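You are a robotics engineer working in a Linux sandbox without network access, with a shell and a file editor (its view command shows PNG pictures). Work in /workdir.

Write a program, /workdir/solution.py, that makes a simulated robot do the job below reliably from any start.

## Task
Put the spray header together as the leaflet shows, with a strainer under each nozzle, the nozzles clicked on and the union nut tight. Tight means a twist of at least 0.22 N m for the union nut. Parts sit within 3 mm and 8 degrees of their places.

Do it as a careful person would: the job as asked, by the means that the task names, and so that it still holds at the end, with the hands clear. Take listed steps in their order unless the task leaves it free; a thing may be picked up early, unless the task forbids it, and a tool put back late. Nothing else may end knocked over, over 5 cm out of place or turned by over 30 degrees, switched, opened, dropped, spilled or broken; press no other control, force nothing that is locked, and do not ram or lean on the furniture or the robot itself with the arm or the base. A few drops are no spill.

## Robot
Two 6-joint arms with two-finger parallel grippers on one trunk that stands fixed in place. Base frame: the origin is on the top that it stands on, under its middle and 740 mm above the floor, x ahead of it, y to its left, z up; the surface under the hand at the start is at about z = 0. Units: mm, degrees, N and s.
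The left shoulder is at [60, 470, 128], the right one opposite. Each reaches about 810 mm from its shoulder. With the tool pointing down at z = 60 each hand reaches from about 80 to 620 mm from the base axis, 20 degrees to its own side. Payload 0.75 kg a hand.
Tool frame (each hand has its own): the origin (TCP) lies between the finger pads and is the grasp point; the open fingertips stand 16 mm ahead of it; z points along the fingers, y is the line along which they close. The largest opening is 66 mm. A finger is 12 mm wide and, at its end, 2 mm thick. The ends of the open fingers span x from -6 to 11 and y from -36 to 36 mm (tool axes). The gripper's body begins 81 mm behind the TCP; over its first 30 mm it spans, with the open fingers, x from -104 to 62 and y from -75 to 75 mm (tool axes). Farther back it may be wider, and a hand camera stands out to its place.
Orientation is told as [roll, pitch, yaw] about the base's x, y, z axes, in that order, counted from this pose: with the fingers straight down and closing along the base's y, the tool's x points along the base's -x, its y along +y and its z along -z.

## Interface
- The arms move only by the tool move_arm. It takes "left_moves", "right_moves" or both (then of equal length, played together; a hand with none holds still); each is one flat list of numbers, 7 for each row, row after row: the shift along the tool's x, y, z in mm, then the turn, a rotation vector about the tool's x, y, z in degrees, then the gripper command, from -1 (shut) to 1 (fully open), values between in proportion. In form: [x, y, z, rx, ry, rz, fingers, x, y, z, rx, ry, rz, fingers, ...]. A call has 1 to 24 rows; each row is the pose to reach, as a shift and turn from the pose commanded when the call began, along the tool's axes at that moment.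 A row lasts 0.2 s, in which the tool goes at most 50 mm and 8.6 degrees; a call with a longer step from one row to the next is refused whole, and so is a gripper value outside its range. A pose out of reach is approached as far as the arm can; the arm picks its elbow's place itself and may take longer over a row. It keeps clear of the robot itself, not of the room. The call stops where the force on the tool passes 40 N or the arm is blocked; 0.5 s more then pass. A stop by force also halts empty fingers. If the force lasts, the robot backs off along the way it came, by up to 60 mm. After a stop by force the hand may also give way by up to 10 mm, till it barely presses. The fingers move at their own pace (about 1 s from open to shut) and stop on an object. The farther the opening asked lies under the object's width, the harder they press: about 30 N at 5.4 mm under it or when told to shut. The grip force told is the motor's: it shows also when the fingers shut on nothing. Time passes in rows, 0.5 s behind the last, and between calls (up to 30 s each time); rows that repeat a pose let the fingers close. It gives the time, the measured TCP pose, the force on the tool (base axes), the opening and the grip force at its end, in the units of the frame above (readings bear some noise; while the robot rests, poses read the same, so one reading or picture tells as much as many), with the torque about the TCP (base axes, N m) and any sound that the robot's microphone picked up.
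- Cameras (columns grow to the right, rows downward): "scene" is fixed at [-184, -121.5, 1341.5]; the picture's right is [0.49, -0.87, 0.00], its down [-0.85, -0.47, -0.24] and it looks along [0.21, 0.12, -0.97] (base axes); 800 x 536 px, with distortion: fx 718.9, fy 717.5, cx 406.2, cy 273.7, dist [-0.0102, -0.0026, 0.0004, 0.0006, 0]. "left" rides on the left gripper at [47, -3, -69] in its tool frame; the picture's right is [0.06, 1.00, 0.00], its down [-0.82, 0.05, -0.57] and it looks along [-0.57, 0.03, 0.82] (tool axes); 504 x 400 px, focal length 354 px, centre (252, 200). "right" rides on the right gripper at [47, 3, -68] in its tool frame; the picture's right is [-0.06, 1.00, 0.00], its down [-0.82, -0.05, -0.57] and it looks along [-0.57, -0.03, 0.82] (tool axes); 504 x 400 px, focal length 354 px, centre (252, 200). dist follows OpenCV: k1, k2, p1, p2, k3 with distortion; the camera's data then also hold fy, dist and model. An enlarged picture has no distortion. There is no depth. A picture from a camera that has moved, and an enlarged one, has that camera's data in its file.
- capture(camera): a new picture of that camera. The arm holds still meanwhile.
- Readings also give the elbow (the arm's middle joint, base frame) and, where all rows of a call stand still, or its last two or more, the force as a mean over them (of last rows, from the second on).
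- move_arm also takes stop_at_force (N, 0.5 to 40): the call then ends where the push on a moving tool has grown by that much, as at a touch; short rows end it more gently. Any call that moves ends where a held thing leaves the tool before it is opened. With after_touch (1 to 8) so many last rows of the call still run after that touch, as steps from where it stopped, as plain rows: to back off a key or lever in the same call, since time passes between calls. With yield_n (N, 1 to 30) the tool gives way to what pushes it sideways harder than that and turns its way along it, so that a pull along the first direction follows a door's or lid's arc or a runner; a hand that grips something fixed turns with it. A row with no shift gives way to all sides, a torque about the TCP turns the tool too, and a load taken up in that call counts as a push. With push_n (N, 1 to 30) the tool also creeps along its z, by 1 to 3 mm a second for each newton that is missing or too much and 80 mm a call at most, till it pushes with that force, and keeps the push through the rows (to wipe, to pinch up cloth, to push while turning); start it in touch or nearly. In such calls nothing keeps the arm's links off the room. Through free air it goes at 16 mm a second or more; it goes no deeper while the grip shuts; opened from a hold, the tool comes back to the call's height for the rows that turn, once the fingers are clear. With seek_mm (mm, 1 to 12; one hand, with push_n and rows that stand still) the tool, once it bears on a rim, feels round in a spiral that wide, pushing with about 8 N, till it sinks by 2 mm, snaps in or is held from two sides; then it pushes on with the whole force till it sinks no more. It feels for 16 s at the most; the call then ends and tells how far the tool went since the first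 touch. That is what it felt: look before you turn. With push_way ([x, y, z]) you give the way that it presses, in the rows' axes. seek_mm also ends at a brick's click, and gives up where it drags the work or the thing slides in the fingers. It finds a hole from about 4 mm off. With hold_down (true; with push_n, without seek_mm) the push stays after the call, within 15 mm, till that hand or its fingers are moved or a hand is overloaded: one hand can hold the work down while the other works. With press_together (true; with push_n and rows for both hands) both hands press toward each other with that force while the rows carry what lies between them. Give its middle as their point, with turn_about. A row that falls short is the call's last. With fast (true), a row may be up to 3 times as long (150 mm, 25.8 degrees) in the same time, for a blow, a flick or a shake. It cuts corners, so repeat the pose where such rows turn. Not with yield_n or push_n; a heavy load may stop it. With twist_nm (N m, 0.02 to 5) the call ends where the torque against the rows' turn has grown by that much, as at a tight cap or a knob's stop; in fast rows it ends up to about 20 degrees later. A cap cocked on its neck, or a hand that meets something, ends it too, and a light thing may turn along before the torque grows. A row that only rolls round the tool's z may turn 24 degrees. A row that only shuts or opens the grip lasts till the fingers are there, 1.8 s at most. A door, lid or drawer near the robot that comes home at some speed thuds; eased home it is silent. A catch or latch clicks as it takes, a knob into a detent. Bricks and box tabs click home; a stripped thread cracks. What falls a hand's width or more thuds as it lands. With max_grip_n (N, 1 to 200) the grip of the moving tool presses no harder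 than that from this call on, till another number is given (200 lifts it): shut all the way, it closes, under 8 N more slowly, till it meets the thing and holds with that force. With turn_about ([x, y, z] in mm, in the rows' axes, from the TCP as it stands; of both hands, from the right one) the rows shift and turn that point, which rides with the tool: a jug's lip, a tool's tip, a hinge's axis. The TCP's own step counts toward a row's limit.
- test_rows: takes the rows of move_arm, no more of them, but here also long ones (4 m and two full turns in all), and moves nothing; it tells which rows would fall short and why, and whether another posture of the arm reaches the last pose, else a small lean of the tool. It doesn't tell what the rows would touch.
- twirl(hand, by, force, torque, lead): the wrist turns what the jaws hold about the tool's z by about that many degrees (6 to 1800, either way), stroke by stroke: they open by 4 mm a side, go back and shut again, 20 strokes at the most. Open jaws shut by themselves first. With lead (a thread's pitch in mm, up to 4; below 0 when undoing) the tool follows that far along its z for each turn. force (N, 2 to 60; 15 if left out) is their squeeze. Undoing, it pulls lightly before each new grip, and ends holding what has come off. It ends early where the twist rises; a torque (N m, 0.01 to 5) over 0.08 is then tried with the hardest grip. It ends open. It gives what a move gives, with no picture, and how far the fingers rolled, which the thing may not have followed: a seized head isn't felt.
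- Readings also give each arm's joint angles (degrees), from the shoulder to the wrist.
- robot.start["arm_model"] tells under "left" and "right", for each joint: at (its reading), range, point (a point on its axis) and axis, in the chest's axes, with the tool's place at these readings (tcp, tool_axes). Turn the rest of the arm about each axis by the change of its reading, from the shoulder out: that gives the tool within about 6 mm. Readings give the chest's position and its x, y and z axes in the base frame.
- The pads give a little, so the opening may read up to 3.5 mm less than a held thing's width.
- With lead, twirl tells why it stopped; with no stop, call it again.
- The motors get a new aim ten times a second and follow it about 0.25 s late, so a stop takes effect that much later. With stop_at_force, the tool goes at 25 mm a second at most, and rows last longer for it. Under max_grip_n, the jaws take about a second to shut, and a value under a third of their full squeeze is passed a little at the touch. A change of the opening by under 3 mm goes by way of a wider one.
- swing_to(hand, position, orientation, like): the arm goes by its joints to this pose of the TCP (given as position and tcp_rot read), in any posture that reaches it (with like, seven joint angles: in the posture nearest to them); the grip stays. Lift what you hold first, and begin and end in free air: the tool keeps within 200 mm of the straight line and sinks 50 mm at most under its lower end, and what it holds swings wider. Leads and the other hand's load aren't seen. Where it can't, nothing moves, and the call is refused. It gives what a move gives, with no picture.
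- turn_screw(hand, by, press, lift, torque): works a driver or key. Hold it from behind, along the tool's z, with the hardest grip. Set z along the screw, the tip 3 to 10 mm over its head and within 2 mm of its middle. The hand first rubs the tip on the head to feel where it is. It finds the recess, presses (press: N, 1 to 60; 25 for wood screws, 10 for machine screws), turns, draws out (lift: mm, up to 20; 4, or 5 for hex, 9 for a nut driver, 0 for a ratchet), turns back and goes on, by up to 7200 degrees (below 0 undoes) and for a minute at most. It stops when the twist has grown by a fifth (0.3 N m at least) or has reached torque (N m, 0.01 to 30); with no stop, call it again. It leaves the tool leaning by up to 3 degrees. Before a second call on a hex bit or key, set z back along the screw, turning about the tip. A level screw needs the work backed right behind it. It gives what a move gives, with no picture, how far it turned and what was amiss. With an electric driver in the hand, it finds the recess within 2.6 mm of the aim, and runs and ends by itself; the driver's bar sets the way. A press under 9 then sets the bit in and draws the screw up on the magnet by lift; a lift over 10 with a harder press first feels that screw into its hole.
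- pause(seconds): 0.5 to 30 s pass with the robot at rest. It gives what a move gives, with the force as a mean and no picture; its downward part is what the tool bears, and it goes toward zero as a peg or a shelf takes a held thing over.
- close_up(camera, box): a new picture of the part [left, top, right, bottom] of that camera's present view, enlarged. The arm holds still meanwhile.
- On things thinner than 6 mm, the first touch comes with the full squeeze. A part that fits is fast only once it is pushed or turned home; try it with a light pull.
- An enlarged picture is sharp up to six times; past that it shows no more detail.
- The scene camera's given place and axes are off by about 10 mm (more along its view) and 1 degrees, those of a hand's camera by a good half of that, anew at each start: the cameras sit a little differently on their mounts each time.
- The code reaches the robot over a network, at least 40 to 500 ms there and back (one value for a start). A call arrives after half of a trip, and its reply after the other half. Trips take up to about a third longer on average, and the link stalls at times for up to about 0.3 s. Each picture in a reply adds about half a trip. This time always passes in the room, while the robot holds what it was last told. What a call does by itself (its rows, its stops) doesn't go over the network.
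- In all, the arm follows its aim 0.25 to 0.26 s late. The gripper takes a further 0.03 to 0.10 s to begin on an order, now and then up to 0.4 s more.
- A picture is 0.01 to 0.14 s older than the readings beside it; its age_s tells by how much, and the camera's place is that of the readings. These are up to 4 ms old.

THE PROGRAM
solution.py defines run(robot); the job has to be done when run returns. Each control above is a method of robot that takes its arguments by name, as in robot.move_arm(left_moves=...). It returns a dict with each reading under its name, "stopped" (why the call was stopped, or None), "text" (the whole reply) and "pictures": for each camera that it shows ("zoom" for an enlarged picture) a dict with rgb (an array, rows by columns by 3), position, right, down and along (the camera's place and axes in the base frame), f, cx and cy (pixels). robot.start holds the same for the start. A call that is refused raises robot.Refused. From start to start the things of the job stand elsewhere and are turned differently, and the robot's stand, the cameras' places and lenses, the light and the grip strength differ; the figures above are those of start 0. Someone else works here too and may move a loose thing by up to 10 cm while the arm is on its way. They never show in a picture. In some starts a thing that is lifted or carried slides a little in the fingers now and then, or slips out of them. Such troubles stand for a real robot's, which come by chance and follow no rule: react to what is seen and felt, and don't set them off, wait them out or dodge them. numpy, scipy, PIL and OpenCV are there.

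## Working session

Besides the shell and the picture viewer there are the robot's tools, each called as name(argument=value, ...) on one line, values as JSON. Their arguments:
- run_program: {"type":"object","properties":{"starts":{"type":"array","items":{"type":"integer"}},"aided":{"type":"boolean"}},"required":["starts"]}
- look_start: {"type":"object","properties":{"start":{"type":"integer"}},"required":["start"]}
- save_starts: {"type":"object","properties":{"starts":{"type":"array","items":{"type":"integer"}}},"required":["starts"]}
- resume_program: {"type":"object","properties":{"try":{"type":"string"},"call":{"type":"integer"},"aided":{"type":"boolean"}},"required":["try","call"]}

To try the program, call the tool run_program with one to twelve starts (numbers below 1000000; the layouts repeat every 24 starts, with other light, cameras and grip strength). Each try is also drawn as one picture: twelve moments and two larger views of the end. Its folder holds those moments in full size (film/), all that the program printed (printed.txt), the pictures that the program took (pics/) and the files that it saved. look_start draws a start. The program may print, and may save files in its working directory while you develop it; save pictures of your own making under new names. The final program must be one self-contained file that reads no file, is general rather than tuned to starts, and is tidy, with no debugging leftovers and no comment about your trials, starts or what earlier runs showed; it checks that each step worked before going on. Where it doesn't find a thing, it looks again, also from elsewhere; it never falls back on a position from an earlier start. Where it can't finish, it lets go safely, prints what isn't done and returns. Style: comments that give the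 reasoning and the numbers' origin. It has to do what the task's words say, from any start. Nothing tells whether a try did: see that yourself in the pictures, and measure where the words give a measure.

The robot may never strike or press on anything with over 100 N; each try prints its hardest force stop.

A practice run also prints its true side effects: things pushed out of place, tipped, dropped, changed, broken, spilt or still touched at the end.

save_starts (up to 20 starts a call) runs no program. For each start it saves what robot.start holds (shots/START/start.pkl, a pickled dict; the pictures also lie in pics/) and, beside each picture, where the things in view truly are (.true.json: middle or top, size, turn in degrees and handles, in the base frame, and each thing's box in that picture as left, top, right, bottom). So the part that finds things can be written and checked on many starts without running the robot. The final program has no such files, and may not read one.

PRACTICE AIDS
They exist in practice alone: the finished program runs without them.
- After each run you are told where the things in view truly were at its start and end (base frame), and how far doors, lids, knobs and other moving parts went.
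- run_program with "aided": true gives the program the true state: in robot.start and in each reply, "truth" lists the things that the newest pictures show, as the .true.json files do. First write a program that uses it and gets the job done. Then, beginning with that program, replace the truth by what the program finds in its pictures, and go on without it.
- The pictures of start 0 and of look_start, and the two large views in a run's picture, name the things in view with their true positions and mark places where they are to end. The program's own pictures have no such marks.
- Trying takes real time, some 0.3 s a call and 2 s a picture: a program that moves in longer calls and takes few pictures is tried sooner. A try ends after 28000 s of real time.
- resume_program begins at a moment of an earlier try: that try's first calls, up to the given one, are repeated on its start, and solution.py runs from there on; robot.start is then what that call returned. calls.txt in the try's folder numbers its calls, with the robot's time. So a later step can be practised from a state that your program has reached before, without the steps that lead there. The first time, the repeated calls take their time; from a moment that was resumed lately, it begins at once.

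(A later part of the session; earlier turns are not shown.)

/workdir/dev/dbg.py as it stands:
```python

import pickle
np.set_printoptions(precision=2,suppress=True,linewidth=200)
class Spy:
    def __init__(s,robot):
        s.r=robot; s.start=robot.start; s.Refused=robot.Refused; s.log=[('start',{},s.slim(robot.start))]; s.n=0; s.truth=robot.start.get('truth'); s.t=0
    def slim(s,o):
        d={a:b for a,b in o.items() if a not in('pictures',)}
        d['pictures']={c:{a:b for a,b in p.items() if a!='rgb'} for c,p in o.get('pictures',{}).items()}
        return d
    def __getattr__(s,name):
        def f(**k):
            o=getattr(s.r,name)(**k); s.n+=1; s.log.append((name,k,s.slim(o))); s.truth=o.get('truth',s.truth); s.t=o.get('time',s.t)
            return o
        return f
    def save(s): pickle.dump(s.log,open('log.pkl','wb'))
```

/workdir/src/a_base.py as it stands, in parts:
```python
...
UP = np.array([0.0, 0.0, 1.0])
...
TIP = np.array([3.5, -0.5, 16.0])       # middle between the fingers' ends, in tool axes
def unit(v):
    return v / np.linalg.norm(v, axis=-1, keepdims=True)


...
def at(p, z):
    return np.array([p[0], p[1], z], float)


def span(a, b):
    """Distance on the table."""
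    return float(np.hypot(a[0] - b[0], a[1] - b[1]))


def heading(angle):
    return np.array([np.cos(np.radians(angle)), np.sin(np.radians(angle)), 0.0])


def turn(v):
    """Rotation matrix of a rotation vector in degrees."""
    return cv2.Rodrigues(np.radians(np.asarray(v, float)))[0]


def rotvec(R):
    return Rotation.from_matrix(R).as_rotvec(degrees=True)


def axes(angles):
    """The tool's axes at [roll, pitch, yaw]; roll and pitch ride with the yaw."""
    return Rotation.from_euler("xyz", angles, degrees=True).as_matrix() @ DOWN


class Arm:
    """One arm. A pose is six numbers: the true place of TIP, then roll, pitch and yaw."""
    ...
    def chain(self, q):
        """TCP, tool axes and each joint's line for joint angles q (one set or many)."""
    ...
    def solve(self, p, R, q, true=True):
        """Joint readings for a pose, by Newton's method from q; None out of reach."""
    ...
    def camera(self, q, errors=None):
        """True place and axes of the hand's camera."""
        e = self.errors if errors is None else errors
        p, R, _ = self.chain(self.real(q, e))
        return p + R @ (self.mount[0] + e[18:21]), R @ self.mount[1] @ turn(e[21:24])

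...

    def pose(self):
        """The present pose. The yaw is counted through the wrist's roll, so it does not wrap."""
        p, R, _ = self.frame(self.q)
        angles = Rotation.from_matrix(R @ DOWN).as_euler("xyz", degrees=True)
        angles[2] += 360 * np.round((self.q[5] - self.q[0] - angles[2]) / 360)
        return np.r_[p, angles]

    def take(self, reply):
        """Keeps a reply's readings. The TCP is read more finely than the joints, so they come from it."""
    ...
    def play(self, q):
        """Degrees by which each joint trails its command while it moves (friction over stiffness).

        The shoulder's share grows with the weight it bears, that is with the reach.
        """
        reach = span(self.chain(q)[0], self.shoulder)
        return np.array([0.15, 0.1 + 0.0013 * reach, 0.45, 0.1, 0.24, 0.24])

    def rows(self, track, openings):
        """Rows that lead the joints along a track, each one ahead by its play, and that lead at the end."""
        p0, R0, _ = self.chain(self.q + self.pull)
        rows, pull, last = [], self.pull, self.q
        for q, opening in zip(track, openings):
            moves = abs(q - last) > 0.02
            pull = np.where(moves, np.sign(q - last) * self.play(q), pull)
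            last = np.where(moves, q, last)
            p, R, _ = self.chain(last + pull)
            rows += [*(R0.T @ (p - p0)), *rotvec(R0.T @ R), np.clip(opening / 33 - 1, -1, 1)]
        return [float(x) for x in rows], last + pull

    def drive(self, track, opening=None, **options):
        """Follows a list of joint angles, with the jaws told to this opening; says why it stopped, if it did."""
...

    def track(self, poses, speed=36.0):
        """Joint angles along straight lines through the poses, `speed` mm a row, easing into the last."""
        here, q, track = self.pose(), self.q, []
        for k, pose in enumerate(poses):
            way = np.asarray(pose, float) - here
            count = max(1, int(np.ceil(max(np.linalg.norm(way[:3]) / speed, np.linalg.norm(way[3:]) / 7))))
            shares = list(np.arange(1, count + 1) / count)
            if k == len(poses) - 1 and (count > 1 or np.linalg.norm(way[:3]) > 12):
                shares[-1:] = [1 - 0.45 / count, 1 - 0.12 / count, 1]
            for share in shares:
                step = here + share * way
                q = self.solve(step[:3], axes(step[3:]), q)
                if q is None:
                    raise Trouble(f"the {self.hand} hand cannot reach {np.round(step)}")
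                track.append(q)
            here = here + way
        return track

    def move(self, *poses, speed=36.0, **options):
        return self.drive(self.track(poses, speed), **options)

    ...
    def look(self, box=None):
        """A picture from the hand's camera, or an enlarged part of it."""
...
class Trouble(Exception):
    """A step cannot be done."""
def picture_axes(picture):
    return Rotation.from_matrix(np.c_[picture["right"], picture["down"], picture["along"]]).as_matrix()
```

```bash
cd /workdir && cat > dev/x3.py <<'E'
def run(robot):
    r=Spy(robot); rng=np.random.default_rng(0); out=[]
    np.set_printoptions(precision=1,suppress=True,linewidth=250,floatmode='fixed',sign=' ')
    try:
      A=[Arm(r,h) for h in('left','right')]
      for a in A: a.move([260,330*a.side,240,0,0,0])
      a=A[1]
      def test(tag,calls):
          p0=np.array(a.reply['right_position']); P=[]
          for rows in calls:
              a.take(r.move_arm(right_moves=[float(x) for row in rows for x in (*row,0,0,0,1)])); P.append(np.array(a.reply['right_position'])-p0)
          P=np.array(P)@turn([0,0,65]); print(tag); print(P.T)
      for rad in (450,):
            b=65; p=a.shoulder+rad*heading(b); g=np.r_[p[:2],110,0,0,65]
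            a.move(g+[0,0,50,0,0,0],g); a.take(r.pause(seconds=3))
            test('zero',[[(0,0,0)]]*6)
            test('tiny',[[(0,0,0.01)],[(0,0,-0.01)]]*4)
            test('z10',[[(0,0,-10),(0,0,-10),(0,0,-5),(0,0,0)]]*8)
            test('z20',[[(0,0,-20),(0,0,-20),(0,0,0),(0,0,0)]]*8)
            test('rampx',[[(-.3,0,0)]]*20)
            test('rampy',[[(0,.3,0)]]*20)
            test('rampz',[[(0,0,1)]]*20)
            test('rampz3',[[(0,0,3)]]*8)
            circ=[(4*(1-k/16)*np.cos(k*np.pi/2),4*(1-k/16)*np.sin(k*np.pi/2),0) for k in range(17)]
            test('spiral',[circ]*8)
    finally: r.save()
E
cat src/a_base.py dev/dbg.py dev/x3.py > solution.py
```

```text
(no output)
```

run_program(starts=[0], aided=true)

```text
start 0: the program ran to its end; ended at 128 s after 110 calls; force stops 0; side effects: none; picture: runs/010_start0/film.png
truly, at the start (base frame, mm): spray header middle [203.0, 62.0, 20.0], turned -108.0 degrees; jet strainer middle [61.0, 302.0, 16.0], turned 111.0 degrees; jet strainer middle [103.0, 318.0, 16.0], turned 111.0 degrees; jet strainer middle [144.0, 333.0, 16.0], turned 111.0 degrees; jet strainer middle [185.0, 349.0, 16.0], turned 111.0 degrees; jet strainer middle [77.0, 261.0, 16.0], turned 111.0 degrees; jet strainer middle [118.0, 277.0, 16.0], turned 111.0 degrees; jet strainer middle [159.0, 292.0, 16.0], turned 111.0 degrees; jet strainer middle [200.0, 308.0, 16.0], turned 111.0 degrees; flow restrictor middle [337.0, 173.0, 14.0], turned 127.0 degrees; sealing washer middle [336.0, 129.0, 4.0], turned 87.0 degrees; hose tail middle [352.0, 63.0, 22.0], turned 94.0 degrees; red nozzle middle [148.0, -133.0, 17.0], turned 99.0 degrees; blue nozzle middle [88.0, -191.0, 17.0], turned 85.0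 degrees; blue nozzle middle [33.0, -217.0, 17.0], turned 105.0 degrees; red nozzle middle [223.0, -139.0, 17.0], turned 76.0 degrees
truly, at the end (base frame, mm): spray header middle [203.0, 62.0, 20.0], turned -108.0 degrees; jet strainer middle [61.0, 302.0, 16.0], turned 111.0 degrees; jet strainer middle [103.0, 318.0, 16.0], turned 111.0 degrees; jet strainer middle [144.0, 333.0, 16.0], turned 111.0 degrees; jet strainer middle [185.0, 349.0, 16.0], turned 111.0 degrees; jet strainer middle [77.0, 261.0, 16.0], turned 111.0 degrees; jet strainer middle [118.0, 277.0, 16.0], turned 111.0 degrees; jet strainer middle [159.0, 292.0, 16.0], turned 111.0 degrees; jet strainer middle [200.0, 308.0, 16.0], turned 111.0 degrees; flow restrictor middle [337.0, 173.0, 14.0], turned 127.0 degrees; sealing washer middle [336.0, 129.0, 4.0], turned 87.0 degrees; hose tail middle [352.0, 63.0, 22.0], turned 94.0 degrees; red nozzle middle [148.0, -133.0, 17.0], turned 99.0 degrees; blue nozzle middle [88.0, -191.0, 17.0], turned 85.0 degrees; blue nozzle middle [33.0, -217.0, 17.0], turned 105.0 degrees; red nozzle middle [223.0, -139.0, 17.0], turned 76.0 degrees
zero
[[-0.0 -0.0 -0.2 -0.4 -0.4 -0.4]
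 [ 0.1  0.1  0.1  0.3  0.4  0.4]
 [-0.2 -0.3 -0.5 -0.6 -0.7 -0.8]]
tiny
[[-0.1 -0.1  0.1  0.1  0.1  0.0 -0.0 -0.2]
 [-0.0  0.0 -0.0  0.0  0.0  0.0  0.1  0.2]
 [-0.2 -0.3 -0.6 -0.8 -0.9 -1.0 -1.1 -1.2]]
z10
[[ 0.4  0.8  0.6  0.6  1.1  1.7  0.8  1.0]
 [ 0.1  0.7  0.2  0.2  0.4  0.4  0.4  0.4]
 [ 0.5  1.6  0.9  0.8  1.5  1.4  1.2  1.0]]
z20
[[-1.7 -0.5 -0.5 -0.2 -0.6  0.2  0.7  0.4]
 [ 0.3  0.1  0.1  0.1  0.2  0.1  0.3  0.3]
 [-2.0 -0.4 -0.6 -0.2 -0.9 -0.2  1.0  1.0]]
rampx
[[-0.1 -0.2  0.3  0.3  0.1  0.1  0.3  0.3  0.0  0.1  0.3  0.4  0.8  0.9  1.3  1.4  2.2  2.4  2.5  3.0]
 [ 0.0  0.0  0.0  0.0 -0.0 -0.0 -0.1 -0.1 -0.1 -0.0 -0.1 -0.1  0.2  0.2  0.2  0.0  0.0  0.1  0.2  0.2]
 [-0.2 -0.5 -0.8 -1.0 -2.1 -2.2 -2.2 -2.3 -3.2 -3.5 -3.4 -3.4 -4.3 -4.3 -4.2 -4.1 -4.0 -3.9 -3.8 -4.8]]
rampy
[[ 0.1  0.4  0.5  0.7  0.8  0.8  1.0  1.0  1.1  1.2  1.2  1.3  1.3  1.3  1.4  1.4  1.4  1.5  1.5  1.3]
 [-0.0 -0.0  0.0 -0.0  0.0  0.4  0.5  0.5  0.8  1.2  1.7  2.2  2.7  3.3  3.9  3.9  4.4  4.4  4.4  4.6]
 [ 0.0  0.2  0.3  0.3  0.4  0.4  0.3  0.3  0.3  0.3  0.3  0.5  0.6  0.4  0.4  0.7  0.7  0.7  0.7  0.4]]
rampz
[[ -0.0  -0.0   0.8   0.9   1.2   1.0   0.6   0.7   0.7   1.0   1.2   1.3   1.1   1.0   0.6   1.0  -0.2  -0.2   0.4   0.8]
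 [  0.5   0.5   0.7   0.7   0.7   1.0   1.1   1.2   1.0   1.0   1.1   1.0   1.0   1.1   1.1   1.0   1.0   1.1   1.2   1.3]
 [  0.0  -0.1  -0.4  -0.6  -0.8  -1.6  -3.5  -3.8  -4.4  -4.8  -5.9  -6.7  -8.1  -9.0 -11.2 -11.9 -13.4 -13.6 -14.9 -15.9]]
rampz3
[[  0.4   0.6   0.4   0.3  -0.8  -0.0   0.1   0.3]
 [ -0.1  -0.1  -0.0   0.0   0.1  -0.1   0.0  -0.1]
 [ -2.7  -5.6  -8.2 -11.3 -14.6 -17.2 -19.7 -23.2]]
spiral
[[-2.3 -1.9 -2.7 -2.1 -2.1 -2.3 -1.7 -2.0]
 [ 1.4  0.9  0.4  1.2  1.0  0.8  0.8  0.7]
 [-5.9 -5.8 -7.2 -6.8 -6.6 -7.0 -6.0 -6.3]]
```

```bash
cd /workdir && python - <<'E'
s=open('src/a_base.py').read()
s=s.replace("np.array([0.15, 0.1 + 0.0013 * reach, 0.45, 0.1, 0.24, 0.24])","np.array([0.13, 0.15 + 0.0013 * reach, 0.1 + 0.0008 * reach, 0.1, 0.35, 0.24])")
s=s.replace("""            if k == len(poses) - 1 and (count > 1 or np.linalg.norm(way[:3]) > 12):
                shares[-1:] = [1 - 0.45 / count, 1 - 0.12 / count, 1]
""","""            if k == len(poses) - 1 and np.linalg.norm(way[:3]) > 14 * count:
                shares[-1:] = [1 - 0.3 / count, 1, 1]
""")
open('src/a_base.py','w').write(s)
E
cat > dev/x4.py <<'E'
def run(robot):
    r=Spy(robot); rng=np.random.default_rng(0); out={}
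    try:
      A=[Arm(r,h) for h in('left','right')]
      for a in A: a.move([260,330*a.side,240,0,0,0])
      for a in A:
        play=a.play
        for k in range(18):
            mode=k%3; rad=[250,330,400,450,500,540][k//3]; b=-a.side*rng.uniform(62,72); p=a.shoulder+rad*heading(b)
            g=np.r_[p[:2],70,0,0,b+a.side*rng.uniform(0,130)]; E=[]
            a.move(g+[15,0,60,0,0,0])
            for i,h in enumerate((26,18,12,7,3,-2)):
                now=a.pose(); t=g+[0,0,h,0,0,0]
                if i: t[2]=min(t[2],now[2]-3)
                if i>1 and mode>=1: t[:2]=now[:2]+0.6*(g-now)[:2]; t[3:]=now[3:]
                if i>1 and mode==2:
                    tr=a.track([t]); q=tr[-1]; a.drive(tr+[q]*2)
                else: a.move(t)
                E.append(((a.pose()-g)[:3]@turn([0,0,b]))-[0,0,h])
            out.setdefault(mode,[]).append(E)
        a.move([260,330*a.side,240,0,0,0])
      for m,E in out.items(): print(m); print(np.sqrt((np.array(E)**2).mean(0)).T); print(np.array(E)[:,-1].T)
    finally: r.save()
E
cat src/a_base.py dev/dbg.py dev/x4.py > solution.py
```

```text
(no output)
```

run_program(starts=[5,8], aided=true)

```text
start 5: the program ran to its end; ended at 321 s after 256 calls; force stops 0; side effects: none; picture: runs/011_start5/film.png
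truly, at the start (base frame, mm): spray header middle [237.0, 103.0, 20.0], turned -92.0 degrees; jet strainer middle [141.0, 382.0, 16.0], turned 82.0 degrees; jet strainer middle [185.0, 376.0, 16.0], turned 82.0 degrees; jet strainer middle [228.0, 370.0, 16.0], turned 82.0 degrees; jet strainer middle [272.0, 363.0, 16.0], turned 82.0 degrees; jet strainer middle [135.0, 339.0, 16.0], turned 82.0 degrees; jet strainer middle [178.0, 332.0, 16.0], turned 82.0 degrees; jet strainer middle [222.0, 326.0, 16.0], turned 82.0 degrees; jet strainer middle [266.0, 320.0, 16.0], turned 82.0 degrees; flow restrictor middle [357.0, 196.0, 14.0], turned 98.0 degrees; sealing washer middle [343.0, 145.0, 4.0], turned 63.0 degrees; hose tail middle [336.0, 30.0, 22.0], turned 95.0 degrees; red nozzle middle [82.0, -139.0, 17.0], turned 98.0 degrees; blue nozzle middle [140.0, -66.0, 17.0], turned 72.0 degrees; blue nozzle middle [156.0, -243.0, 17.0], turned 85.0 degrees; red nozzle middle [210.0, -147.0, 17.0], turned 121.0 degrees
truly, at the end (base frame, mm): spray header middle [237.0, 103.0, 20.0], turned -92.0 degrees; jet strainer middle [141.0, 382.0, 16.0], turned 82.0 degrees; jet strainer middle [185.0, 376.0, 16.0], turned 82.0 degrees; jet strainer middle [228.0, 370.0, 16.0], turned 82.0 degrees; jet strainer middle [272.0, 363.0, 16.0], turned 82.0 degrees; jet strainer middle [135.0, 339.0, 16.0], turned 82.0 degrees; jet strainer middle [178.0, 332.0, 16.0], turned 82.0 degrees; jet strainer middle [222.0, 326.0, 16.0], turned 82.0 degrees; jet strainer middle [266.0, 320.0, 16.0], turned 82.0 degrees; flow restrictor middle [357.0, 196.0, 14.0], turned 98.0 degrees; sealing washer middle [343.0, 145.0, 4.0], turned 63.0 degrees; hose tail middle [336.0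, 30.0, 22.0], turned 95.0 degrees; red nozzle middle [82.0, -139.0, 17.0], turned 98.0 degrees; blue nozzle middle [140.0, -66.0, 17.0], turned 72.0 degrees; blue nozzle middle [156.0, -243.0, 17.0], turned 85.0 degrees; red nozzle middle [210.0, -147.0, 17.0], turned 121.0 degrees
0
[[0.47 0.52 0.59 0.27 0.25 0.56]
 [0.58 0.39 0.68 0.55 0.45 0.32]
 [2.43 1.9  1.56 2.18 3.56 3.57]]
[[ 0.77 -0.41  0.1  -0.89 -0.12  1.   -0.69 -0.03 -0.53  0.09  0.13  0.64]
 [-0.07 -0.43  0.03  0.65 -0.21  0.36  0.52  0.17 -0.19  0.31 -0.15  0.14]
 [-0.5  -3.71 -1.5  -1.49 -5.   -2.9  -5.21 -5.29 -5.3  -3.11 -2.78 -0.79]]
1
[[0.78 0.61 0.78 0.71 0.74 0.88]
 [0.7  0.54 0.61 0.37 0.33 0.34]
 [1.98 1.75 1.73 1.72 2.22 2.39]]
[[-0.16  0.82 -0.64 -0.75 -0.69 -0.92  0.74  1.26 -0.69 -0.36  0.3  -1.85]
 [-0.34 -0.29 -0.14  0.19  0.21 -0.46  0.29  0.07 -0.81  0.34 -0.06 -0.15]
 [-1.19 -1.33 -0.21 -1.8  -4.41 -2.3  -1.1  -0.89 -3.79 -1.79 -0.71 -4.14]]
2
[[0.67 0.51 0.75 0.65 0.65 0.73]
 [0.48 0.57 0.6  0.54 0.56 0.47]
 [1.78 1.68 1.79 1.92 2.67 2.52]]
[[ 0.74  0.52  1.37  0.38  0.26 -0.43 -0.22  1.32  0.4  -0.53  0.24 -1.01]
 [ 0.16  0.06 -0.03  0.26  0.55 -0.55  0.64  0.88 -0.68 -0.39 -0.13 -0.41]
 [-1.3  -0.5  -0.42 -1.01 -2.72 -4.87 -2.21 -1.41 -3.89 -2.79 -0.71 -3.42]]

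start 8: the program ran to its end; ended at 323 s after 256 calls; force stops 0; side effects: none; picture: runs/011_start8/film.png
truly, at the start (base frame, mm): spray header middle [203.0, 102.0, 20.0], turned -109.0 degrees; jet strainer middle [234.0, 359.0, 16.0], turned 103.0 degrees; jet strainer middle [277.0, 368.0, 16.0], turned 103.0 degrees; jet strainer middle [320.0, 378.0, 16.0], turned 103.0 degrees; jet strainer middle [363.0, 387.0, 16.0], turned 103.0 degrees; jet strainer middle [244.0, 316.0, 16.0], turned 103.0 degrees; jet strainer middle [287.0, 325.0, 16.0], turned 103.0 degrees; jet strainer middle [330.0, 335.0, 16.0], turned 103.0 degrees; jet strainer middle [373.0, 345.0, 16.0], turned 103.0 degrees; flow restrictor middle [329.0, 179.0, 14.0], turned 98.0 degrees; sealing washer middle [346.0, 111.0, 4.0], turned 89.0 degrees; hose tail middle [343.0, 59.0, 22.0], turned 78.0 degrees; blue nozzle middle [322.0, -158.0, 17.0], turned 107.0 degrees; blue nozzle middle [121.0, -265.0, 17.0], turned 108.0 degrees; red nozzle middle [132.0, -187.0, 17.0], turned 63.0 degrees; blue nozzle middle [205.0, -214.0, 17.0], turned 63.0 degrees
truly, at the end (base frame, mm): spray header middle [203.0, 102.0, 20.0], turned -109.0 degrees; jet strainer middle [234.0, 359.0, 16.0], turned 103.0 degrees; jet strainer middle [277.0, 368.0, 16.0], turned 103.0 degrees; jet strainer middle [320.0, 378.0, 16.0], turned 103.0 degrees; jet strainer middle [363.0, 387.0, 16.0], turned 103.0 degrees; jet strainer middle [244.0, 316.0, 16.0], turned 103.0 degrees; jet strainer middle [287.0, 325.0, 16.0], turned 103.0 degrees; jet strainer middle [330.0, 335.0, 16.0], turned 103.0 degrees; jet strainer middle [373.0, 345.0, 16.0], turned 103.0 degrees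; flow restrictor middle [329.0, 179.0, 14.0], turned 98.0 degrees; sealing washer middle [346.0, 111.0, 4.0], turned 89.0 degrees; hose tail middle [343.0, 59.0, 22.0], turned 78.0 degrees; blue nozzle middle [322.0, -158.0, 17.0], turned 107.0 degrees; blue nozzle middle [121.0, -265.0, 17.0], turned 108.0 degrees; red nozzle middle [132.0, -187.0, 17.0], turned 63.0 degrees; blue nozzle middle [205.0, -214.0, 17.0], turned 63.0 degrees
0
[[0.78 0.83 0.67 0.73 0.46 0.72]
 [0.97 0.82 0.82 0.73 0.68 0.51]
 [2.49 1.76 1.24 1.8  2.93 3.26]]
[[-0.06  1.46  0.04  0.38  1.11 -0.04  0.17  0.18 -0.73 -1.22  0.48 -0.68]
 [ 0.2  -0.07  0.29 -0.65  0.41 -0.6   0.84 -0.52 -0.69 -0.47 -0.42  0.47]
 [-1.4  -4.01 -2.49 -0.9   0.99 -0.21 -1.8   0.01 -8.1  -4.28 -1.81 -3.3 ]]
1
[[1.23 0.97 1.3  1.02 1.03 1.19]
 [0.51 0.53 0.64 0.47 0.49 0.51]
 [1.75 1.52 1.2  1.11 2.08 1.2 ]]
[[ 0.54  0.79  2.24  0.25  0.88 -1.2   1.94  0.94  1.26  0.99  1.1   0.61]
 [-0.4  -0.21  0.11 -0.35  0.39 -0.89  0.4  -0.15 -0.95  0.76 -0.43  0.14]
 [-0.7  -0.2  -1.6  -1.29 -0.96 -1.5  -0.58 -1.1  -2.4  -0.4  -1.32 -0.21]]
2
[[1.17 0.83 0.75 0.89 0.83 0.92]
 [0.7  0.58 0.65 0.52 0.56 0.39]
 [1.55 1.3  1.54 1.84 2.09 1.66]]
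[[ 0.92  1.88 -0.12  0.56 -0.26  1.24  1.12 -0.63 -0.48 -0.63 -1.19  0.45]
 [-0.39 -0.73  0.7   0.42 -0.04  0.06  0.34 -0.06  0.33  0.31 -0.24 -0.3 ]
 [-0.91 -0.63 -0.89 -0.29 -1.29 -0.73 -0.38 -2.19 -2.17 -0.92 -4.21 -0.61]]
```

```bash
cd /workdir && python - <<'E'
s=open('src/a_base.py').read()
old=s[s.index("            moves = abs(q - last) > 0.02"):s.index("            p, R, _ = self.chain(last + pull)")]
s=s.replace(old,"""            # A joint that has hardly anywhere to go is not pulled through all its play: it would jump.
            room = 4 * abs(q - last)
            pull = pull + np.clip(np.sign(q - last) * self.play(q) - pull, -room, room)
            last = q
""")
open('src/a_base.py','w').write(s)
E
cat > src/b_view.py <<'E'


# Seeing

def sample(image, uv):
    """The image's values at the pixels uv (any shape); zero outside."""
    points = np.asarray(uv, np.float32).reshape(-1, 2)
    padded = np.zeros((len(points) // 512 * 512 + 512, 2), np.float32)
    padded[:len(points)] = points
    values = cv2.remap(image, padded.reshape(-1, 512, 2), None, cv2.INTER_LINEAR)
    return values.reshape(len(padded), -1)[:len(points)].reshape(np.shape(uv)[:-1] + image.shape[2:])


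def edge_field(rgb):
    """Per pixel: edge strength times the cosine and sine of twice the edge's angle, and the strength.

    Doubling the angle makes it all one whether a rim shows light on dark or dark on light.
    """
    g = cv2.GaussianBlur(np.log(rgb.astype(np.float32) + 20), (0, 0), 0.7)
    gx, gy = cv2.Scharr(g, cv2.CV_32F, 1, 0) / 32, cv2.Scharr(g, cv2.CV_32F, 0, 1) / 32
    return np.dstack([(gx * gx - gy * gy).mean(2), (2 * gx * gy).mean(2), (gx * gx + gy * gy).mean(2)])


GRAIN = 0.012 ** 2      # edge strength that the cameras' grain alone reaches


def grid(half, step, first=(1, 0, 0), second=(0, 1, 0)):
    """Shifts on a square grid in the plane of two directions."""
    a = np.arange(-round(half / step), round(half / step) + 1) * step
    return (a[:, None, None] * np.array(first, float) + a[None, :, None] * np.array(second, float)).reshape(-1, 3)


def finger_outline(width, side, length=1.0):
    """A finger's silhouette from the hand's camera, in tool axes: outer edge, end, inner edge."""
    corners = np.array([[5 + 2.3 * length, 1.5 + 8.7 * length, -15 * length], [5, 1.5, 0], [5, 0, 0], [-5, 0, 0],
                        [-5 - 5.2 * length, 1.45 * length, -15 * length]])
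    return TIP + (corners + [0, width / 2, 0]) * [1, side, 1]


class View:
    """A picture from a hand's camera, placed by the arm's calibration."""

    def __init__(self, arm, picture):
        self.arm, self.width = arm, arm.width
        self.rgb, self.f = picture["rgb"], picture["f"]
        self.mid = np.array([picture["cx"], picture["cy"]]) - 0.5
        R = picture_axes(picture) @ arm.mount[1].T
        self.q = arm.solve(picture["position"] - R @ arm.mount[0], R, arm.q, true=False)
        self.edges = edge_field(self.rgb)
        self.update()

    def update(self):
        """Takes over the arm's latest calibration, and masks out the fingers."""
        self.eye, self.R = self.arm.camera(self.q)
        self.tip, self.tool, _ = self.arm.frame(self.q)
        self.free = np.ones(self.rgb.shape[:2], np.float32)
        for side in (-1, 1):
            corners = self.pixels(self.from_tool(finger_outline(self.width - 1.5, side, 3.5) + [0.7, 0, 0.7]))
            below = [[corners[-1, 0], 9999], [side * 9999, 9999], [side * 9999, corners[0, 1]]]
            cv2.fillPoly(self.free, [np.round(np.vstack([corners, below])).astype(np.int32)], 0)

    def from_tool(self, points):
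        return self.tip + (points - TIP) @ self.tool.T

    def pixels(self, points):
        v = (points - self.eye) @ self.R
        return self.mid + self.f * v[..., :2] / np.maximum(v[..., 2:], 1e-3)

    def ground(self, uv, z):
        """Where the rays of the pixels uv meet the height z."""
        uv = np.asarray(uv, float)
        rays = np.concatenate([(uv - self.mid) / self.f, np.ones(uv.shape[:-1] + (1,))], -1) @ self.R.T
        return self.eye + rays * (z - self.eye[2]) / np.minimum(rays[..., 2:], -1e-3)

    def shows(self, points):
        return sample(self.free, self.pixels(points)) > 0.99

    def match(self, outline, shifts, sharp=False):
        """How well the picture's edges run along an outline (points, tangents) at each shift: -1 to 1.

        With sharp, strong edges count more, which makes the peak narrow.
        """
        points, tangents = outline
        tx, ty = unit(self.pixels(points + 0.1 * tangents) - self.pixels(points)).T.astype(np.float32)
        e = sample(self.edges, self.pixels(points + shifts[:, None]))
        along = (e[..., 0] * (ty * ty - tx * tx) - e[..., 1] * 2 * tx * ty) / (e[..., 2] + GRAIN)
        return (along * e[..., 2] ** 0.25 if sharp else along).mean(1)

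    def visible(self, outline):
        keep = self.shows(outline[0])
        return outline[0][keep], outline[1][keep]

    def locate(self, shape, foot, half, axis=UP, plane=((1, 0, 0), (0, 1, 0))):
        """Best place of a shape within `half` mm of foot: its foot, the match and the share in view."""
        coarse = max(0.3, 1.1 * np.linalg.norm(foot - self.eye) / self.f)      # about a pixel
        for size, step in ((half, coarse), (coarse * 1.5, coarse / 3), (coarse / 2, coarse / 10)):
            whole = shape.outline(foot, axis, self.eye)
            seen = self.visible(whole)
            if len(seen[0]) < 12:
                return foot, 0.0, 0.0
            shifts = grid(size, step, *plane)
            shift = shifts[self.match(seen, shifts, sharp=size != half).argmax()]
            foot = foot + shift
        return foot, float(self.match(seen, shift[None])[0]), len(seen[0]) / len(whole[0])


class Shape:
    """A turned part: outer and inner radius over the height, as lists of (radius, height)."""

    def __init__(self, outer, inner=((0, 0),), rims=None):
        self.outer, self.inner = np.array(outer, float), np.array(inner, float)
        self.radius, self.height = self.outer.max(0)
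        self.rims = np.array(rims if rims else [rim for rim in (*outer, *inner) if rim[0]], float)

    def solid(self, points):
        r, z = np.hypot(points[..., 0], points[..., 1]), points[..., 2]
        outer, inner = (np.interp(z, *profile.T[::-1]) for profile in (self.outer, self.inner))
        return (z > self.outer[0, 1] + 0.2) & (z < self.height - 0.2) & (r < outer - 0.2) & (r > inner + 0.2 * np.sign(inner))

    def outline(self, foot, axis, eye):
        """Points and tangents of the rims and sides that are seen from the eye, about 1.3 mm apart."""
        rise = (eye - foot) @ axis
        toward = unit(eye - foot - rise * axis + 1e-6)
        frame = np.array([toward, np.cross(axis, toward), axis])
        eye = frame @ (eye - foot)
        points, tangents = [], []
        for r, z in self.rims:
            a = np.linspace(0, 2 * np.pi, int(8 + 4 * r), endpoint=False)
            points.append(np.c_[r * np.cos(a), r * np.sin(a), np.full(len(a), z)])
            tangents.append(np.c_[-np.sin(a), np.cos(a), 0 * a])
        for (r0, z0), (r1, z1) in zip(self.outer, self.outer[1:]):
            cosine = (r0 + (r1 - r0) * (eye[2] - z0) / max(z1 - z0, 1e-6)) / eye[0]
            if z1 - z0 > 2.5 and z0 >= 0 and abs(cosine) < 0.9:
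                share = np.arange(0.7, z1 - z0, 1.5)[:, None] / (z1 - z0)
                for sine in np.sqrt(1 - cosine ** 2) * np.array([-1, 1]):
                    low, high = (np.array([r * cosine, r * sine, z]) for r, z in ((r0, z0), (r1, z1)))
                    points.append(low + share * (high - low))
                    tangents.append(unit(high - low) + 0 * share)
        points, tangents = np.vstack(points), np.vstack(tangents)
        steps = np.array([0.7, 1.4, 2.2, 3.2, 4.5, 6, 8, 11, 14, 18, 23, 29, 36])[:, None, None]
        seen = ~self.solid(points + steps * unit(eye - points)).any(0)
        return foot + points[seen] @ frame, tangents[seen] @ frame


# The header's sizes, measured in enlarged pictures. Mouths are counted from their top face.
PORT = Shape([(10, -12), (10, 0)], [(6.5, -1), (7.5, 0)], rims=[(6.5, -1), (7.5, 0), (9.7, 0)])
INLET = Shape([(16, -12), (16, 0)], [(8.5, -1), (9.5, 0)], rims=[(8.5, -1), (9.5, 0), (15.7, 0)])
MOUTHS = np.array([[a, b, 36] for a in (-118, -62, 62, 118) for b in (-42, 42)] + [[0, 0, 40]], float)


def mouths(header):
    """The eight ports and the inlet of a header that lies at (x, y, yaw)."""
    return MOUTHS @ turn([0, 0, header[2]]).T + at(header, 0)


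def ring_peaks(view):
    """Places at the ports' height that look like a port from above, and how much so."""
    scale, corner = 1.5, np.array([0, -380])
    xy = np.stack(np.meshgrid(np.arange(630), np.arange(1140)), -1) / scale + corner
    uv = view.pixels(np.dstack([xy, np.full(xy.shape[:2], 36.0)])).astype(np.float32)
    e = edge_field(cv2.remap(view.rgb, uv, None, cv2.INTER_CUBIC, borderMode=cv2.BORDER_REPLICATE))
    x, y = np.meshgrid(*[np.arange(-18, 19) / scale] * 2)
    ring = sum(np.exp(-(np.hypot(x, y) - r) ** 2) for r in (6.8, 9.7))
    score = sum(cv2.filter2D(e[..., i] / (e[..., 2] + GRAIN / 2), -1, ring / ring.sum() * wave(2 * np.arctan2(y, x)))
                for i, wave in enumerate((np.cos, np.sin)))
    peaks = (score == cv2.dilate(score, np.ones((25, 25)))) & (score > 0.35)
    order = np.argsort(-score[peaks])[:30]
    return xy[peaks][order], score[peaks][order]


def spot_header(view, guess=None):
    """The header's (x, y, yaw) in a view, and which port shows at which pixel; None if it is not there.

    The arm may still be off by degrees, so the pattern of ports may come out 8 % too large or small.
    """
    found, scores = ring_peaks(view)
    found, ports = found @ [1, 1j], MOUTHS[:8, :2] @ [1, 1j]
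    a, b = np.triu_indices(len(found), 1)
    i, j = np.nonzero(~np.eye(8, dtype=bool))
    twists = (found[a] - found[b])[:, None] / (ports[i] - ports[j])
    middles = found[a][:, None] - twists * ports[i]
    fits = abs(abs(twists) - 1) < 0.08
    if guess is not None:
        fits &= (abs(middles - complex(*guess[:2])) < 55) & (abs(np.angle(twists / np.exp(1j * np.radians(guess[2])))) < 0.25)
    if not fits.any():
        return None
    twists, middles = twists[fits], middles[fits]
    gaps = abs((middles[:, None] + twists[:, None] * ports)[..., None] - found)
    best = (np.maximum(1 - (gaps.min(2) / 8) ** 2, 0) * scores[gaps.argmin(2)]).sum(1).argmax()
    hits = {k: found[gaps[best, k].argmin()] for k in range(8) if gaps[best, k].min() < 7}
    if len(hits) < (6 if guess is None else 5):
        return None
    header = np.array([middles[best].real, middles[best].imag, np.degrees(np.angle(twists[best]))])
    return header, {k: view.pixels(np.array([p.real, p.imag, 36])) for k, p in hits.items()}


def spot_fingers(views):
    """The pixels of both fingers' ends. In the median of many views only the fingers stay sharp."""
    view = views[0]
    grey = cv2.GaussianBlur(np.log(np.median([v.rgb for v in views], 0).mean(2).astype(np.float32) + 20), (0, 0), 0.7)
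    ends = []
    for side in (-1, 1):
        corners = view.pixels(view.from_tool(finger_outline(view.width, side, 0.8)))
        share = np.linspace(0.1, 0.9, 12)[:, None]
        points = np.vstack([corners[k] + share * (corners[k + 1] - corners[k]) for k in (0, 2, 3)])
        outward = np.repeat(unit(np.diff(corners, axis=0))[[0, 2, 3], ::-1] * [-side, side], 12, 0)
        shift = np.zeros(2)
        for half, step, gap in ((60, 1.5, 2.5), (2, 0.1, 0.8)):
            shifts = shift + grid(half, step)[:, :2]
            uv = points + shifts[:, None]
            contrast = np.tanh(sample(grey, uv + gap * outward) - sample(grey, uv - gap * outward))
            shift = shifts[contrast.mean(1).argmax()]
        ends.append(corners[2:4].mean(0) + shift)
    return np.array(ends)


# How far each unknown of an arm may be off: the joints' zeros, a share that changes with the
# angle (sine, cosine), and the camera's place and turn on its mount. Degrees and mm.
ERROR_SPREAD = np.repeat([3.0, 0.5, 0.5, 5.0, 0.7], [6, 6, 6, 3, 3])


def fit_arms(arms, header, sightings, fingers):
    """Fits both arms' errors and the header's place to sightings (view, {mouth: pixel}) and finger ends."""
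    tables = []
    for arm in arms:
        rows = [(view, k, uv) for view, seen in sightings if view.arm is arm for k, uv in seen.items()]
        tables.append((np.array([v.q for v, _, _ in rows]), [k for _, k, _ in rows],
                       np.array([(uv - v.mid) / v.f for v, _, uv in rows])))

    def misses(x):
        """Distances in mm between the rays and the things they should meet."""
        out = []
        for arm, errors, (q, which, rays) in zip(arms, x[3:].reshape(2, -1) * ERROR_SPREAD, tables):
            if which:
                eye, R = arm.camera(q, errors)
                v = np.einsum("ni,nij->nj", mouths(x[:3])[which] - eye, R)
                out.append(v[:, :2] - rays * v[:, 2:])
            if arm in fingers:
                view, ends = fingers[arm]
                v = TIP + np.outer([-1, 1], [0, view.width / 2, 0]) - arm.mount[0] - errors[18:21]
                v = v @ arm.mount[1] @ turn(errors[21:24])
                out.append(5 * (v[:, :2] - (ends - view.mid) / view.f * v[:, 2:]))     # weighs as many views
        return np.concatenate(out).ravel()

    def costs(x, scale):
        m = misses(x) / scale
        return np.r_[np.sign(m) * np.sqrt(np.log1p(m * m)) * scale / 0.3, x[3:]]

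    x = np.r_[header, *(arm.errors / ERROR_SPREAD for arm in arms)]
    for scale in (20, 3, 0.6):       # outliers count less and less
        x = least_squares(costs, x, args=(scale,), max_nfev=8).x
    for arm, errors in zip(arms, x[3:].reshape(2, -1) * ERROR_SPREAD):
        arm.errors = errors
    for view, _ in sightings:
        view.update()
    return x[:3], misses(x)
E
cat > src/c_cal.py <<'E'


# Calibration

def aim(point, distance, angles):
    """The pose from which the camera sees a point at this distance, just above the fingers in the picture."""
    ahead = np.array([47, 0, -69]) + distance * np.array([-0.33, 0, 0.94]) - TIP      # 19 degrees off the tool's z
    return np.r_[point - axes(angles) @ ahead, angles]


def rest(arm):
    return np.array([250, 330 * arm.side, 220, 0, 0, 0], float)


def find_header(arms):
    for y, x, yaw in ((40, 210, 0), (-80, 210, 0), (130, 230, -30), (-130, 230, 30), (40, 280, 0), (-40, 150, 60)):
        arm = arms[0] if y > 0 else arms[1]
        arm.move(aim(np.array([x, y, 36]), 320, [0, 8, yaw]))
        spotted = spot_header(arm.look())
        if spotted:
            if arm is arms[1]:
                arm.move(rest(arm))
            return spotted[0]
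        arm.move(rest(arm))
    raise Trouble("the header was not found")


# Views of the header for the left arm: distance, roll, pitch, yaw, shift along y. The right arm's are
# their mirror images. Each wrist joint swings widely, so that its error can be told from the others.
ROUND = [(300, 0, 8, 0, 0), (290, -12, 10, 35, 0), (200, 10, -8, 75, 50), (150, 0, 0, 100, 70), (160, -8, 8, 20, 80),
         (230, 14, -5, -10, 0), (150, 0, 0, -30, -40), (280, 0, 14, -70, -20), (150, 8, 0, -100, 60),
         (220, -12, -8, -140, 0), (150, 0, 0, -170, 60)]


def calibrate(arms, header):
    """Finds how far the arms and their cameras truly stand from their readings, with the header as gauge."""
    sightings, fingers = [], {}
    for arm in arms:
        views = []
        for distance, roll, pitch, yaw, shift in ROUND:
            point = np.array([header[0], header[1] + shift * arm.side, 36])
            pose = aim(point, distance, [roll * arm.side, pitch, yaw * arm.side])
            while arm.stretch(pose) > 570:
                pose[1] += 10 * arm.side
            arm.move(pose)
            views.append(arm.look())
            spotted = spot_header(views[-1], header)
            sightings.append((views[-1], spotted[1] if spotted else {}))
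            if spotted:
                header, _ = fit_arms(arms, header, sightings, fingers)
        arm.move(at(arm.pose(), 150).tolist() + [0, 0, arm.pose()[5]], rest(arm))
        fingers[arm] = views[0], spot_fingers(views)
    for half in (6, 2, 1):
        header, misses = fit_arms(arms, header, sightings, fingers)
        sightings = [(view, measure_mouths(view, header, half)) for view, _ in sightings]
    header, misses = fit_arms(arms, header, sightings, fingers)
    return header, misses, sightings, fingers


def measure_mouths(view, header, half):
    seen = {}
    for k, mouth in enumerate(mouths(header)):
        if view.shows(mouth) and span(mouth, view.eye) < 1.1 * (view.eye[2] - mouth[2]):
            place, match, share = view.locate(PORT if k < 8 else INLET, mouth, half)
            if match > 0.45 and share > 0.9:
                seen[k] = view.pixels(place)
    return seen
E
python - <<'E'
s=open('/workdir/src/a_base.py').read()
s=s.replace('''    def pose(self):''','''    def stretch(self, pose):
        """Distance from shoulder to wrist in a pose; upper arm and forearm add up to 606 mm."""
        return np.linalg.norm(pose[:3] - axes(pose[3:]) @ (TIP + [0, 0, 200]) - self.shoulder)

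    def pose(self):''')
open('/workdir/src/a_base.py','w').write(s)
E
cat > dev/x5.py <<'E'
def run(robot):
    r=Spy(robot)
    try:
      arms=[Arm(r,h) for h in('left','right')]
      for a in arms: a.move(rest(a))
      h=find_header(arms); print('first',h,r.t)
      h,m,S,F=calibrate(arms,h)
      print('header',h,'miss',np.percentile(abs(m),[50,90,99]),'n',[len(s) for v,s in S],r.t)
      for a in arms: print(a.errors,F[a][1].ravel())
      pickle.dump((h,[a.errors for a in arms]),open('cal.pkl','wb'))
      for a in arms:
          for y in (0,200):
              a.move(aim(np.array([420,y*a.side,60]),330,[0,-15,0])); a.look()
          a.move(rest(a))
    finally: r.save()
E
cat src/a_base.py src/b_view.py src/c_cal.py dev/dbg.py dev/x5.py > solution.py
```

```text
(no output)
```

run_program(starts=[0,4], aided=true)

```text
start 0: the program crashed; ended at 98 s after 38 calls; force stops 0; side effects: none; picture: runs/012_start0/film.png
truly, at the start (base frame, mm): spray header middle [203.0, 62.0, 20.0], turned -108.0 degrees; jet strainer middle [61.0, 302.0, 16.0], turned 111.0 degrees; jet strainer middle [103.0, 318.0, 16.0], turned 111.0 degrees; jet strainer middle [144.0, 333.0, 16.0], turned 111.0 degrees; jet strainer middle [185.0, 349.0, 16.0], turned 111.0 degrees; jet strainer middle [77.0, 261.0, 16.0], turned 111.0 degrees; jet strainer middle [118.0, 277.0, 16.0], turned 111.0 degrees; jet strainer middle [159.0, 292.0, 16.0], turned 111.0 degrees; jet strainer middle [200.0, 308.0, 16.0], turned 111.0 degrees; flow restrictor middle [337.0, 173.0, 14.0], turned 127.0 degrees; sealing washer middle [336.0, 129.0, 4.0], turned 87.0 degrees; hose tail middle [352.0, 63.0, 22.0], turned 94.0 degrees; red nozzle middle [148.0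, -133.0, 17.0], turned 99.0 degrees; blue nozzle middle [88.0, -191.0, 17.0], turned 85.0 degrees; blue nozzle middle [33.0, -217.0, 17.0], turned 105.0 degrees; red nozzle middle [223.0, -139.0, 17.0], turned 76.0 degrees
truly, at the end (base frame, mm): spray header middle [203.0, 62.0, 20.0], turned -108.0 degrees; jet strainer middle [61.0, 302.0, 16.0], turned 111.0 degrees; jet strainer middle [103.0, 318.0, 16.0], turned 111.0 degrees; jet strainer middle [144.0, 333.0, 16.0], turned 111.0 degrees; jet strainer middle [185.0, 349.0, 16.0], turned 111.0 degrees; jet strainer middle [77.0, 261.0, 16.0], turned 111.0 degrees; jet strainer middle [118.0, 277.0, 16.0], turned 111.0 degrees; jet strainer middle [159.0, 292.0, 16.0], turned 111.0 degrees; jet strainer middle [200.0, 308.0, 16.0], turned 111.0 degrees; flow restrictor middle [337.0, 173.0, 14.0], turned 127.0 degrees; sealing washer middle [336.0, 129.0, 4.0], turned 87.0 degrees; hose tail middle [352.0, 63.0, 22.0], turned 94.0 degrees; red nozzle middle [148.0, -133.0, 17.0], turned 99.0 degrees; blue nozzle middle [88.0, -191.0, 17.0], turned 85.0 degrees; blue nozzle middle [33.0, -217.0, 17.0], turned 105.0 degrees; red nozzle middle [223.0, -139.0, 17.0], turned 76.0 degrees
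first [ 211.39   67.24 -111.1 ] 7.6
Traceback (most recent call last):
  File "solution.py", line 560, in run
    h,m,S,F=calibrate(arms,h)
            ~~~~~~~~~^^^^^^^^
  File "solution.py", line 515, in calibrate
    arm.move(pose)
    ~~~~~~~~^^^^^^
  File "solution.py", line 195, in move
    return self.drive(self.track(poses, speed), **options)
           ~~~~~~~~~~^^^^^^^^^^^^^^^^^^^^^^^^^^^^^^^^^^^^^
  File "solution.py", line 170, in drive
    self.take(self.robot.move_arm(**{self.hand + "_moves": rows}, **options))
              ~~~~~~~~~~~~~~~~~~~^^^^^^^^^^^^^^^^^^^^^^^^^^^^^^^^^^^^^^^^^^^
  File "solution.py", line 550, in f
    o=getattr(s.r,name)(**k); s.n+=1; s.log.append((name,k,s.slim(o))); s.truth=o.get('truth',s.truth); s.t=o.get('time',s.t)
Refused: row 1 steps farther than a row can; nothing moved

start 4: the program crashed; ended at 104 s after 42 calls; force stops 0; side effects: none; picture: runs/012_start4/film.png
truly, at the start (base frame, mm): spray header middle [193.0, -113.0, 20.0], turned -67.0 degrees; jet strainer middle [78.0, 152.0, 16.0], turned 117.0 degrees; jet strainer middle [118.0, 171.0, 16.0], turned 117.0 degrees; jet strainer middle [157.0, 191.0, 16.0], turned 117.0 degrees; jet strainer middle [196.0, 211.0, 16.0], turned 117.0 degrees; jet strainer middle [98.0, 112.0, 16.0], turned 117.0 degrees; jet strainer middle [138.0, 132.0, 16.0], turned 117.0 degrees; jet strainer middle [177.0, 152.0, 16.0], turned 117.0 degrees; jet strainer middle [216.0, 172.0, 16.0], turned 117.0 degrees; flow restrictor middle [354.0, -29.0, 14.0], turned 75.0 degrees; sealing washer middle [339.0, -83.0, 4.0], turned 104.0 degrees; hose tail middle [340.0, -150.0, 22.0], turned 83.0 degrees; red nozzle middle [144.0, -300.0, 17.0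], turned 79.0 degrees; blue nozzle middle [213.0, -387.0, 17.0], turned 91.0 degrees; blue nozzle middle [82.0, -338.0, 17.0], turned 119.0 degrees; red nozzle middle [230.0, -328.0, 17.0], turned 91.0 degrees
truly, at the end (base frame, mm): spray header middle [193.0, -113.0, 20.0], turned -67.0 degrees; jet strainer middle [78.0, 152.0, 16.0], turned 117.0 degrees; jet strainer middle [118.0, 171.0, 16.0], turned 117.0 degrees; jet strainer middle [157.0, 191.0, 16.0], turned 117.0 degrees; jet strainer middle [196.0, 211.0, 16.0], turned 117.0 degrees; jet strainer middle [98.0, 112.0, 16.0], turned 117.0 degrees; jet strainer middle [138.0, 132.0, 16.0], turned 117.0 degrees; jet strainer middle [177.0, 152.0, 16.0], turned 117.0 degrees; jet strainer middle [216.0, 172.0, 16.0], turned 117.0 degrees; flow restrictor middle [354.0, -29.0, 14.0], turned 75.0 degrees; sealing washer middle [339.0, -83.0, 4.0], turned 104.0 degrees; hose tail middle [340.0, -150.0, 22.0], turned 83.0 degrees; red nozzle middle [144.0, -300.0, 17.0], turned 79.0 degrees; blue nozzle middle [213.0, -387.0, 17.0], turned 91.0 degrees; blue nozzle middle [82.0, -338.0, 17.0], turned 119.0 degrees; red nozzle middle [230.0, -328.0, 17.0], turned 91.0 degrees
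first [ 182.21 -106.4   112.94] 19.5
Traceback (most recent call last):
  File "solution.py", line 560, in run
    h,m,S,F=calibrate(arms,h)
            ~~~~~~~~~^^^^^^^^
  File "solution.py", line 515, in calibrate
    arm.move(pose)
    ~~~~~~~~^^^^^^
  File "solution.py", line 195, in move
    return self.drive(self.track(poses, speed), **options)
           ~~~~~~~~~~^^^^^^^^^^^^^^^^^^^^^^^^^^^^^^^^^^^^^
  File "solution.py", line 170, in drive
    self.take(self.robot.move_arm(**{self.hand + "_moves": rows}, **options))
              ~~~~~~~~~~~~~~~~~~~^^^^^^^^^^^^^^^^^^^^^^^^^^^^^^^^^^^^^^^^^^^
  File "solution.py", line 550, in f
    o=getattr(s.r,name)(**k); s.n+=1; s.log.append((name,k,s.slim(o))); s.truth=o.get('truth',s.truth); s.t=o.get('time',s.t)
Refused: row 1 steps farther than a row can; nothing moved
```

```bash
cd /workdir && python - <<'E'
s=open('src/a_base.py').read()
old=s[s.index("    def rows(self, track"):s.index("    def track(self, poses")]
new='''    def lead(self, track):
        """Commands that take the joints along a track: each is kept ahead by its play."""
        pull, last = self.pull, self.q
        commands = [last + pull]
        for q in track:
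            # A joint that has hardly anywhere to go is not pulled through all its play: it would jump.
            room = 4 * abs(q - last)
            pull = pull + np.clip(np.sign(q - last) * self.play(q) - pull, -room, room)
            last = q
            (p0, R0, _), (p1, R1, _) = self.chain(commands[-1]), self.chain(q + pull)
            if np.linalg.norm(p1 - p0) > 49 or np.linalg.norm(rotvec(R0.T @ R1)) > 8.4:     # a row's limits
                commands.append((commands[-1] + q + pull) / 2)
            commands.append(q + pull)
        return np.array(commands)

    def drive(self, track, opening=None, **options):
        """Follows a list of joint angles, with the jaws told to this opening; says why it stopped, if it did."""
        if opening is not None:
            self.opening = opening
        commands = self.lead(track)
        for i in range(0, len(commands) - 1, 21):       # 21 rows stay under half a turn
            p, R, _ = self.chain(commands[i:i + 22])
            rows = np.c_[(p[1:] - p[0]) @ R[0], rotvec(R[0].T @ R[1:]), np.full(len(p) - 1, self.opening / 33 - 1)]
            self.take(self.robot.move_arm(**{self.hand + "_moves": rows.ravel().tolist()}, **options))
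            most = 1.3 * self.play(self.q)
            self.pull = np.clip(commands[i + len(p) - 1] - self.q, -most, most)
            if self.reply["stopped"]:
                return self.reply["stopped"]
        return None

'''
open('src/a_base.py','w').write(s.replace(old,new))
E
cat src/a_base.py src/b_view.py src/c_cal.py dev/dbg.py dev/x5.py > solution.py
```

```text
(no output)
```

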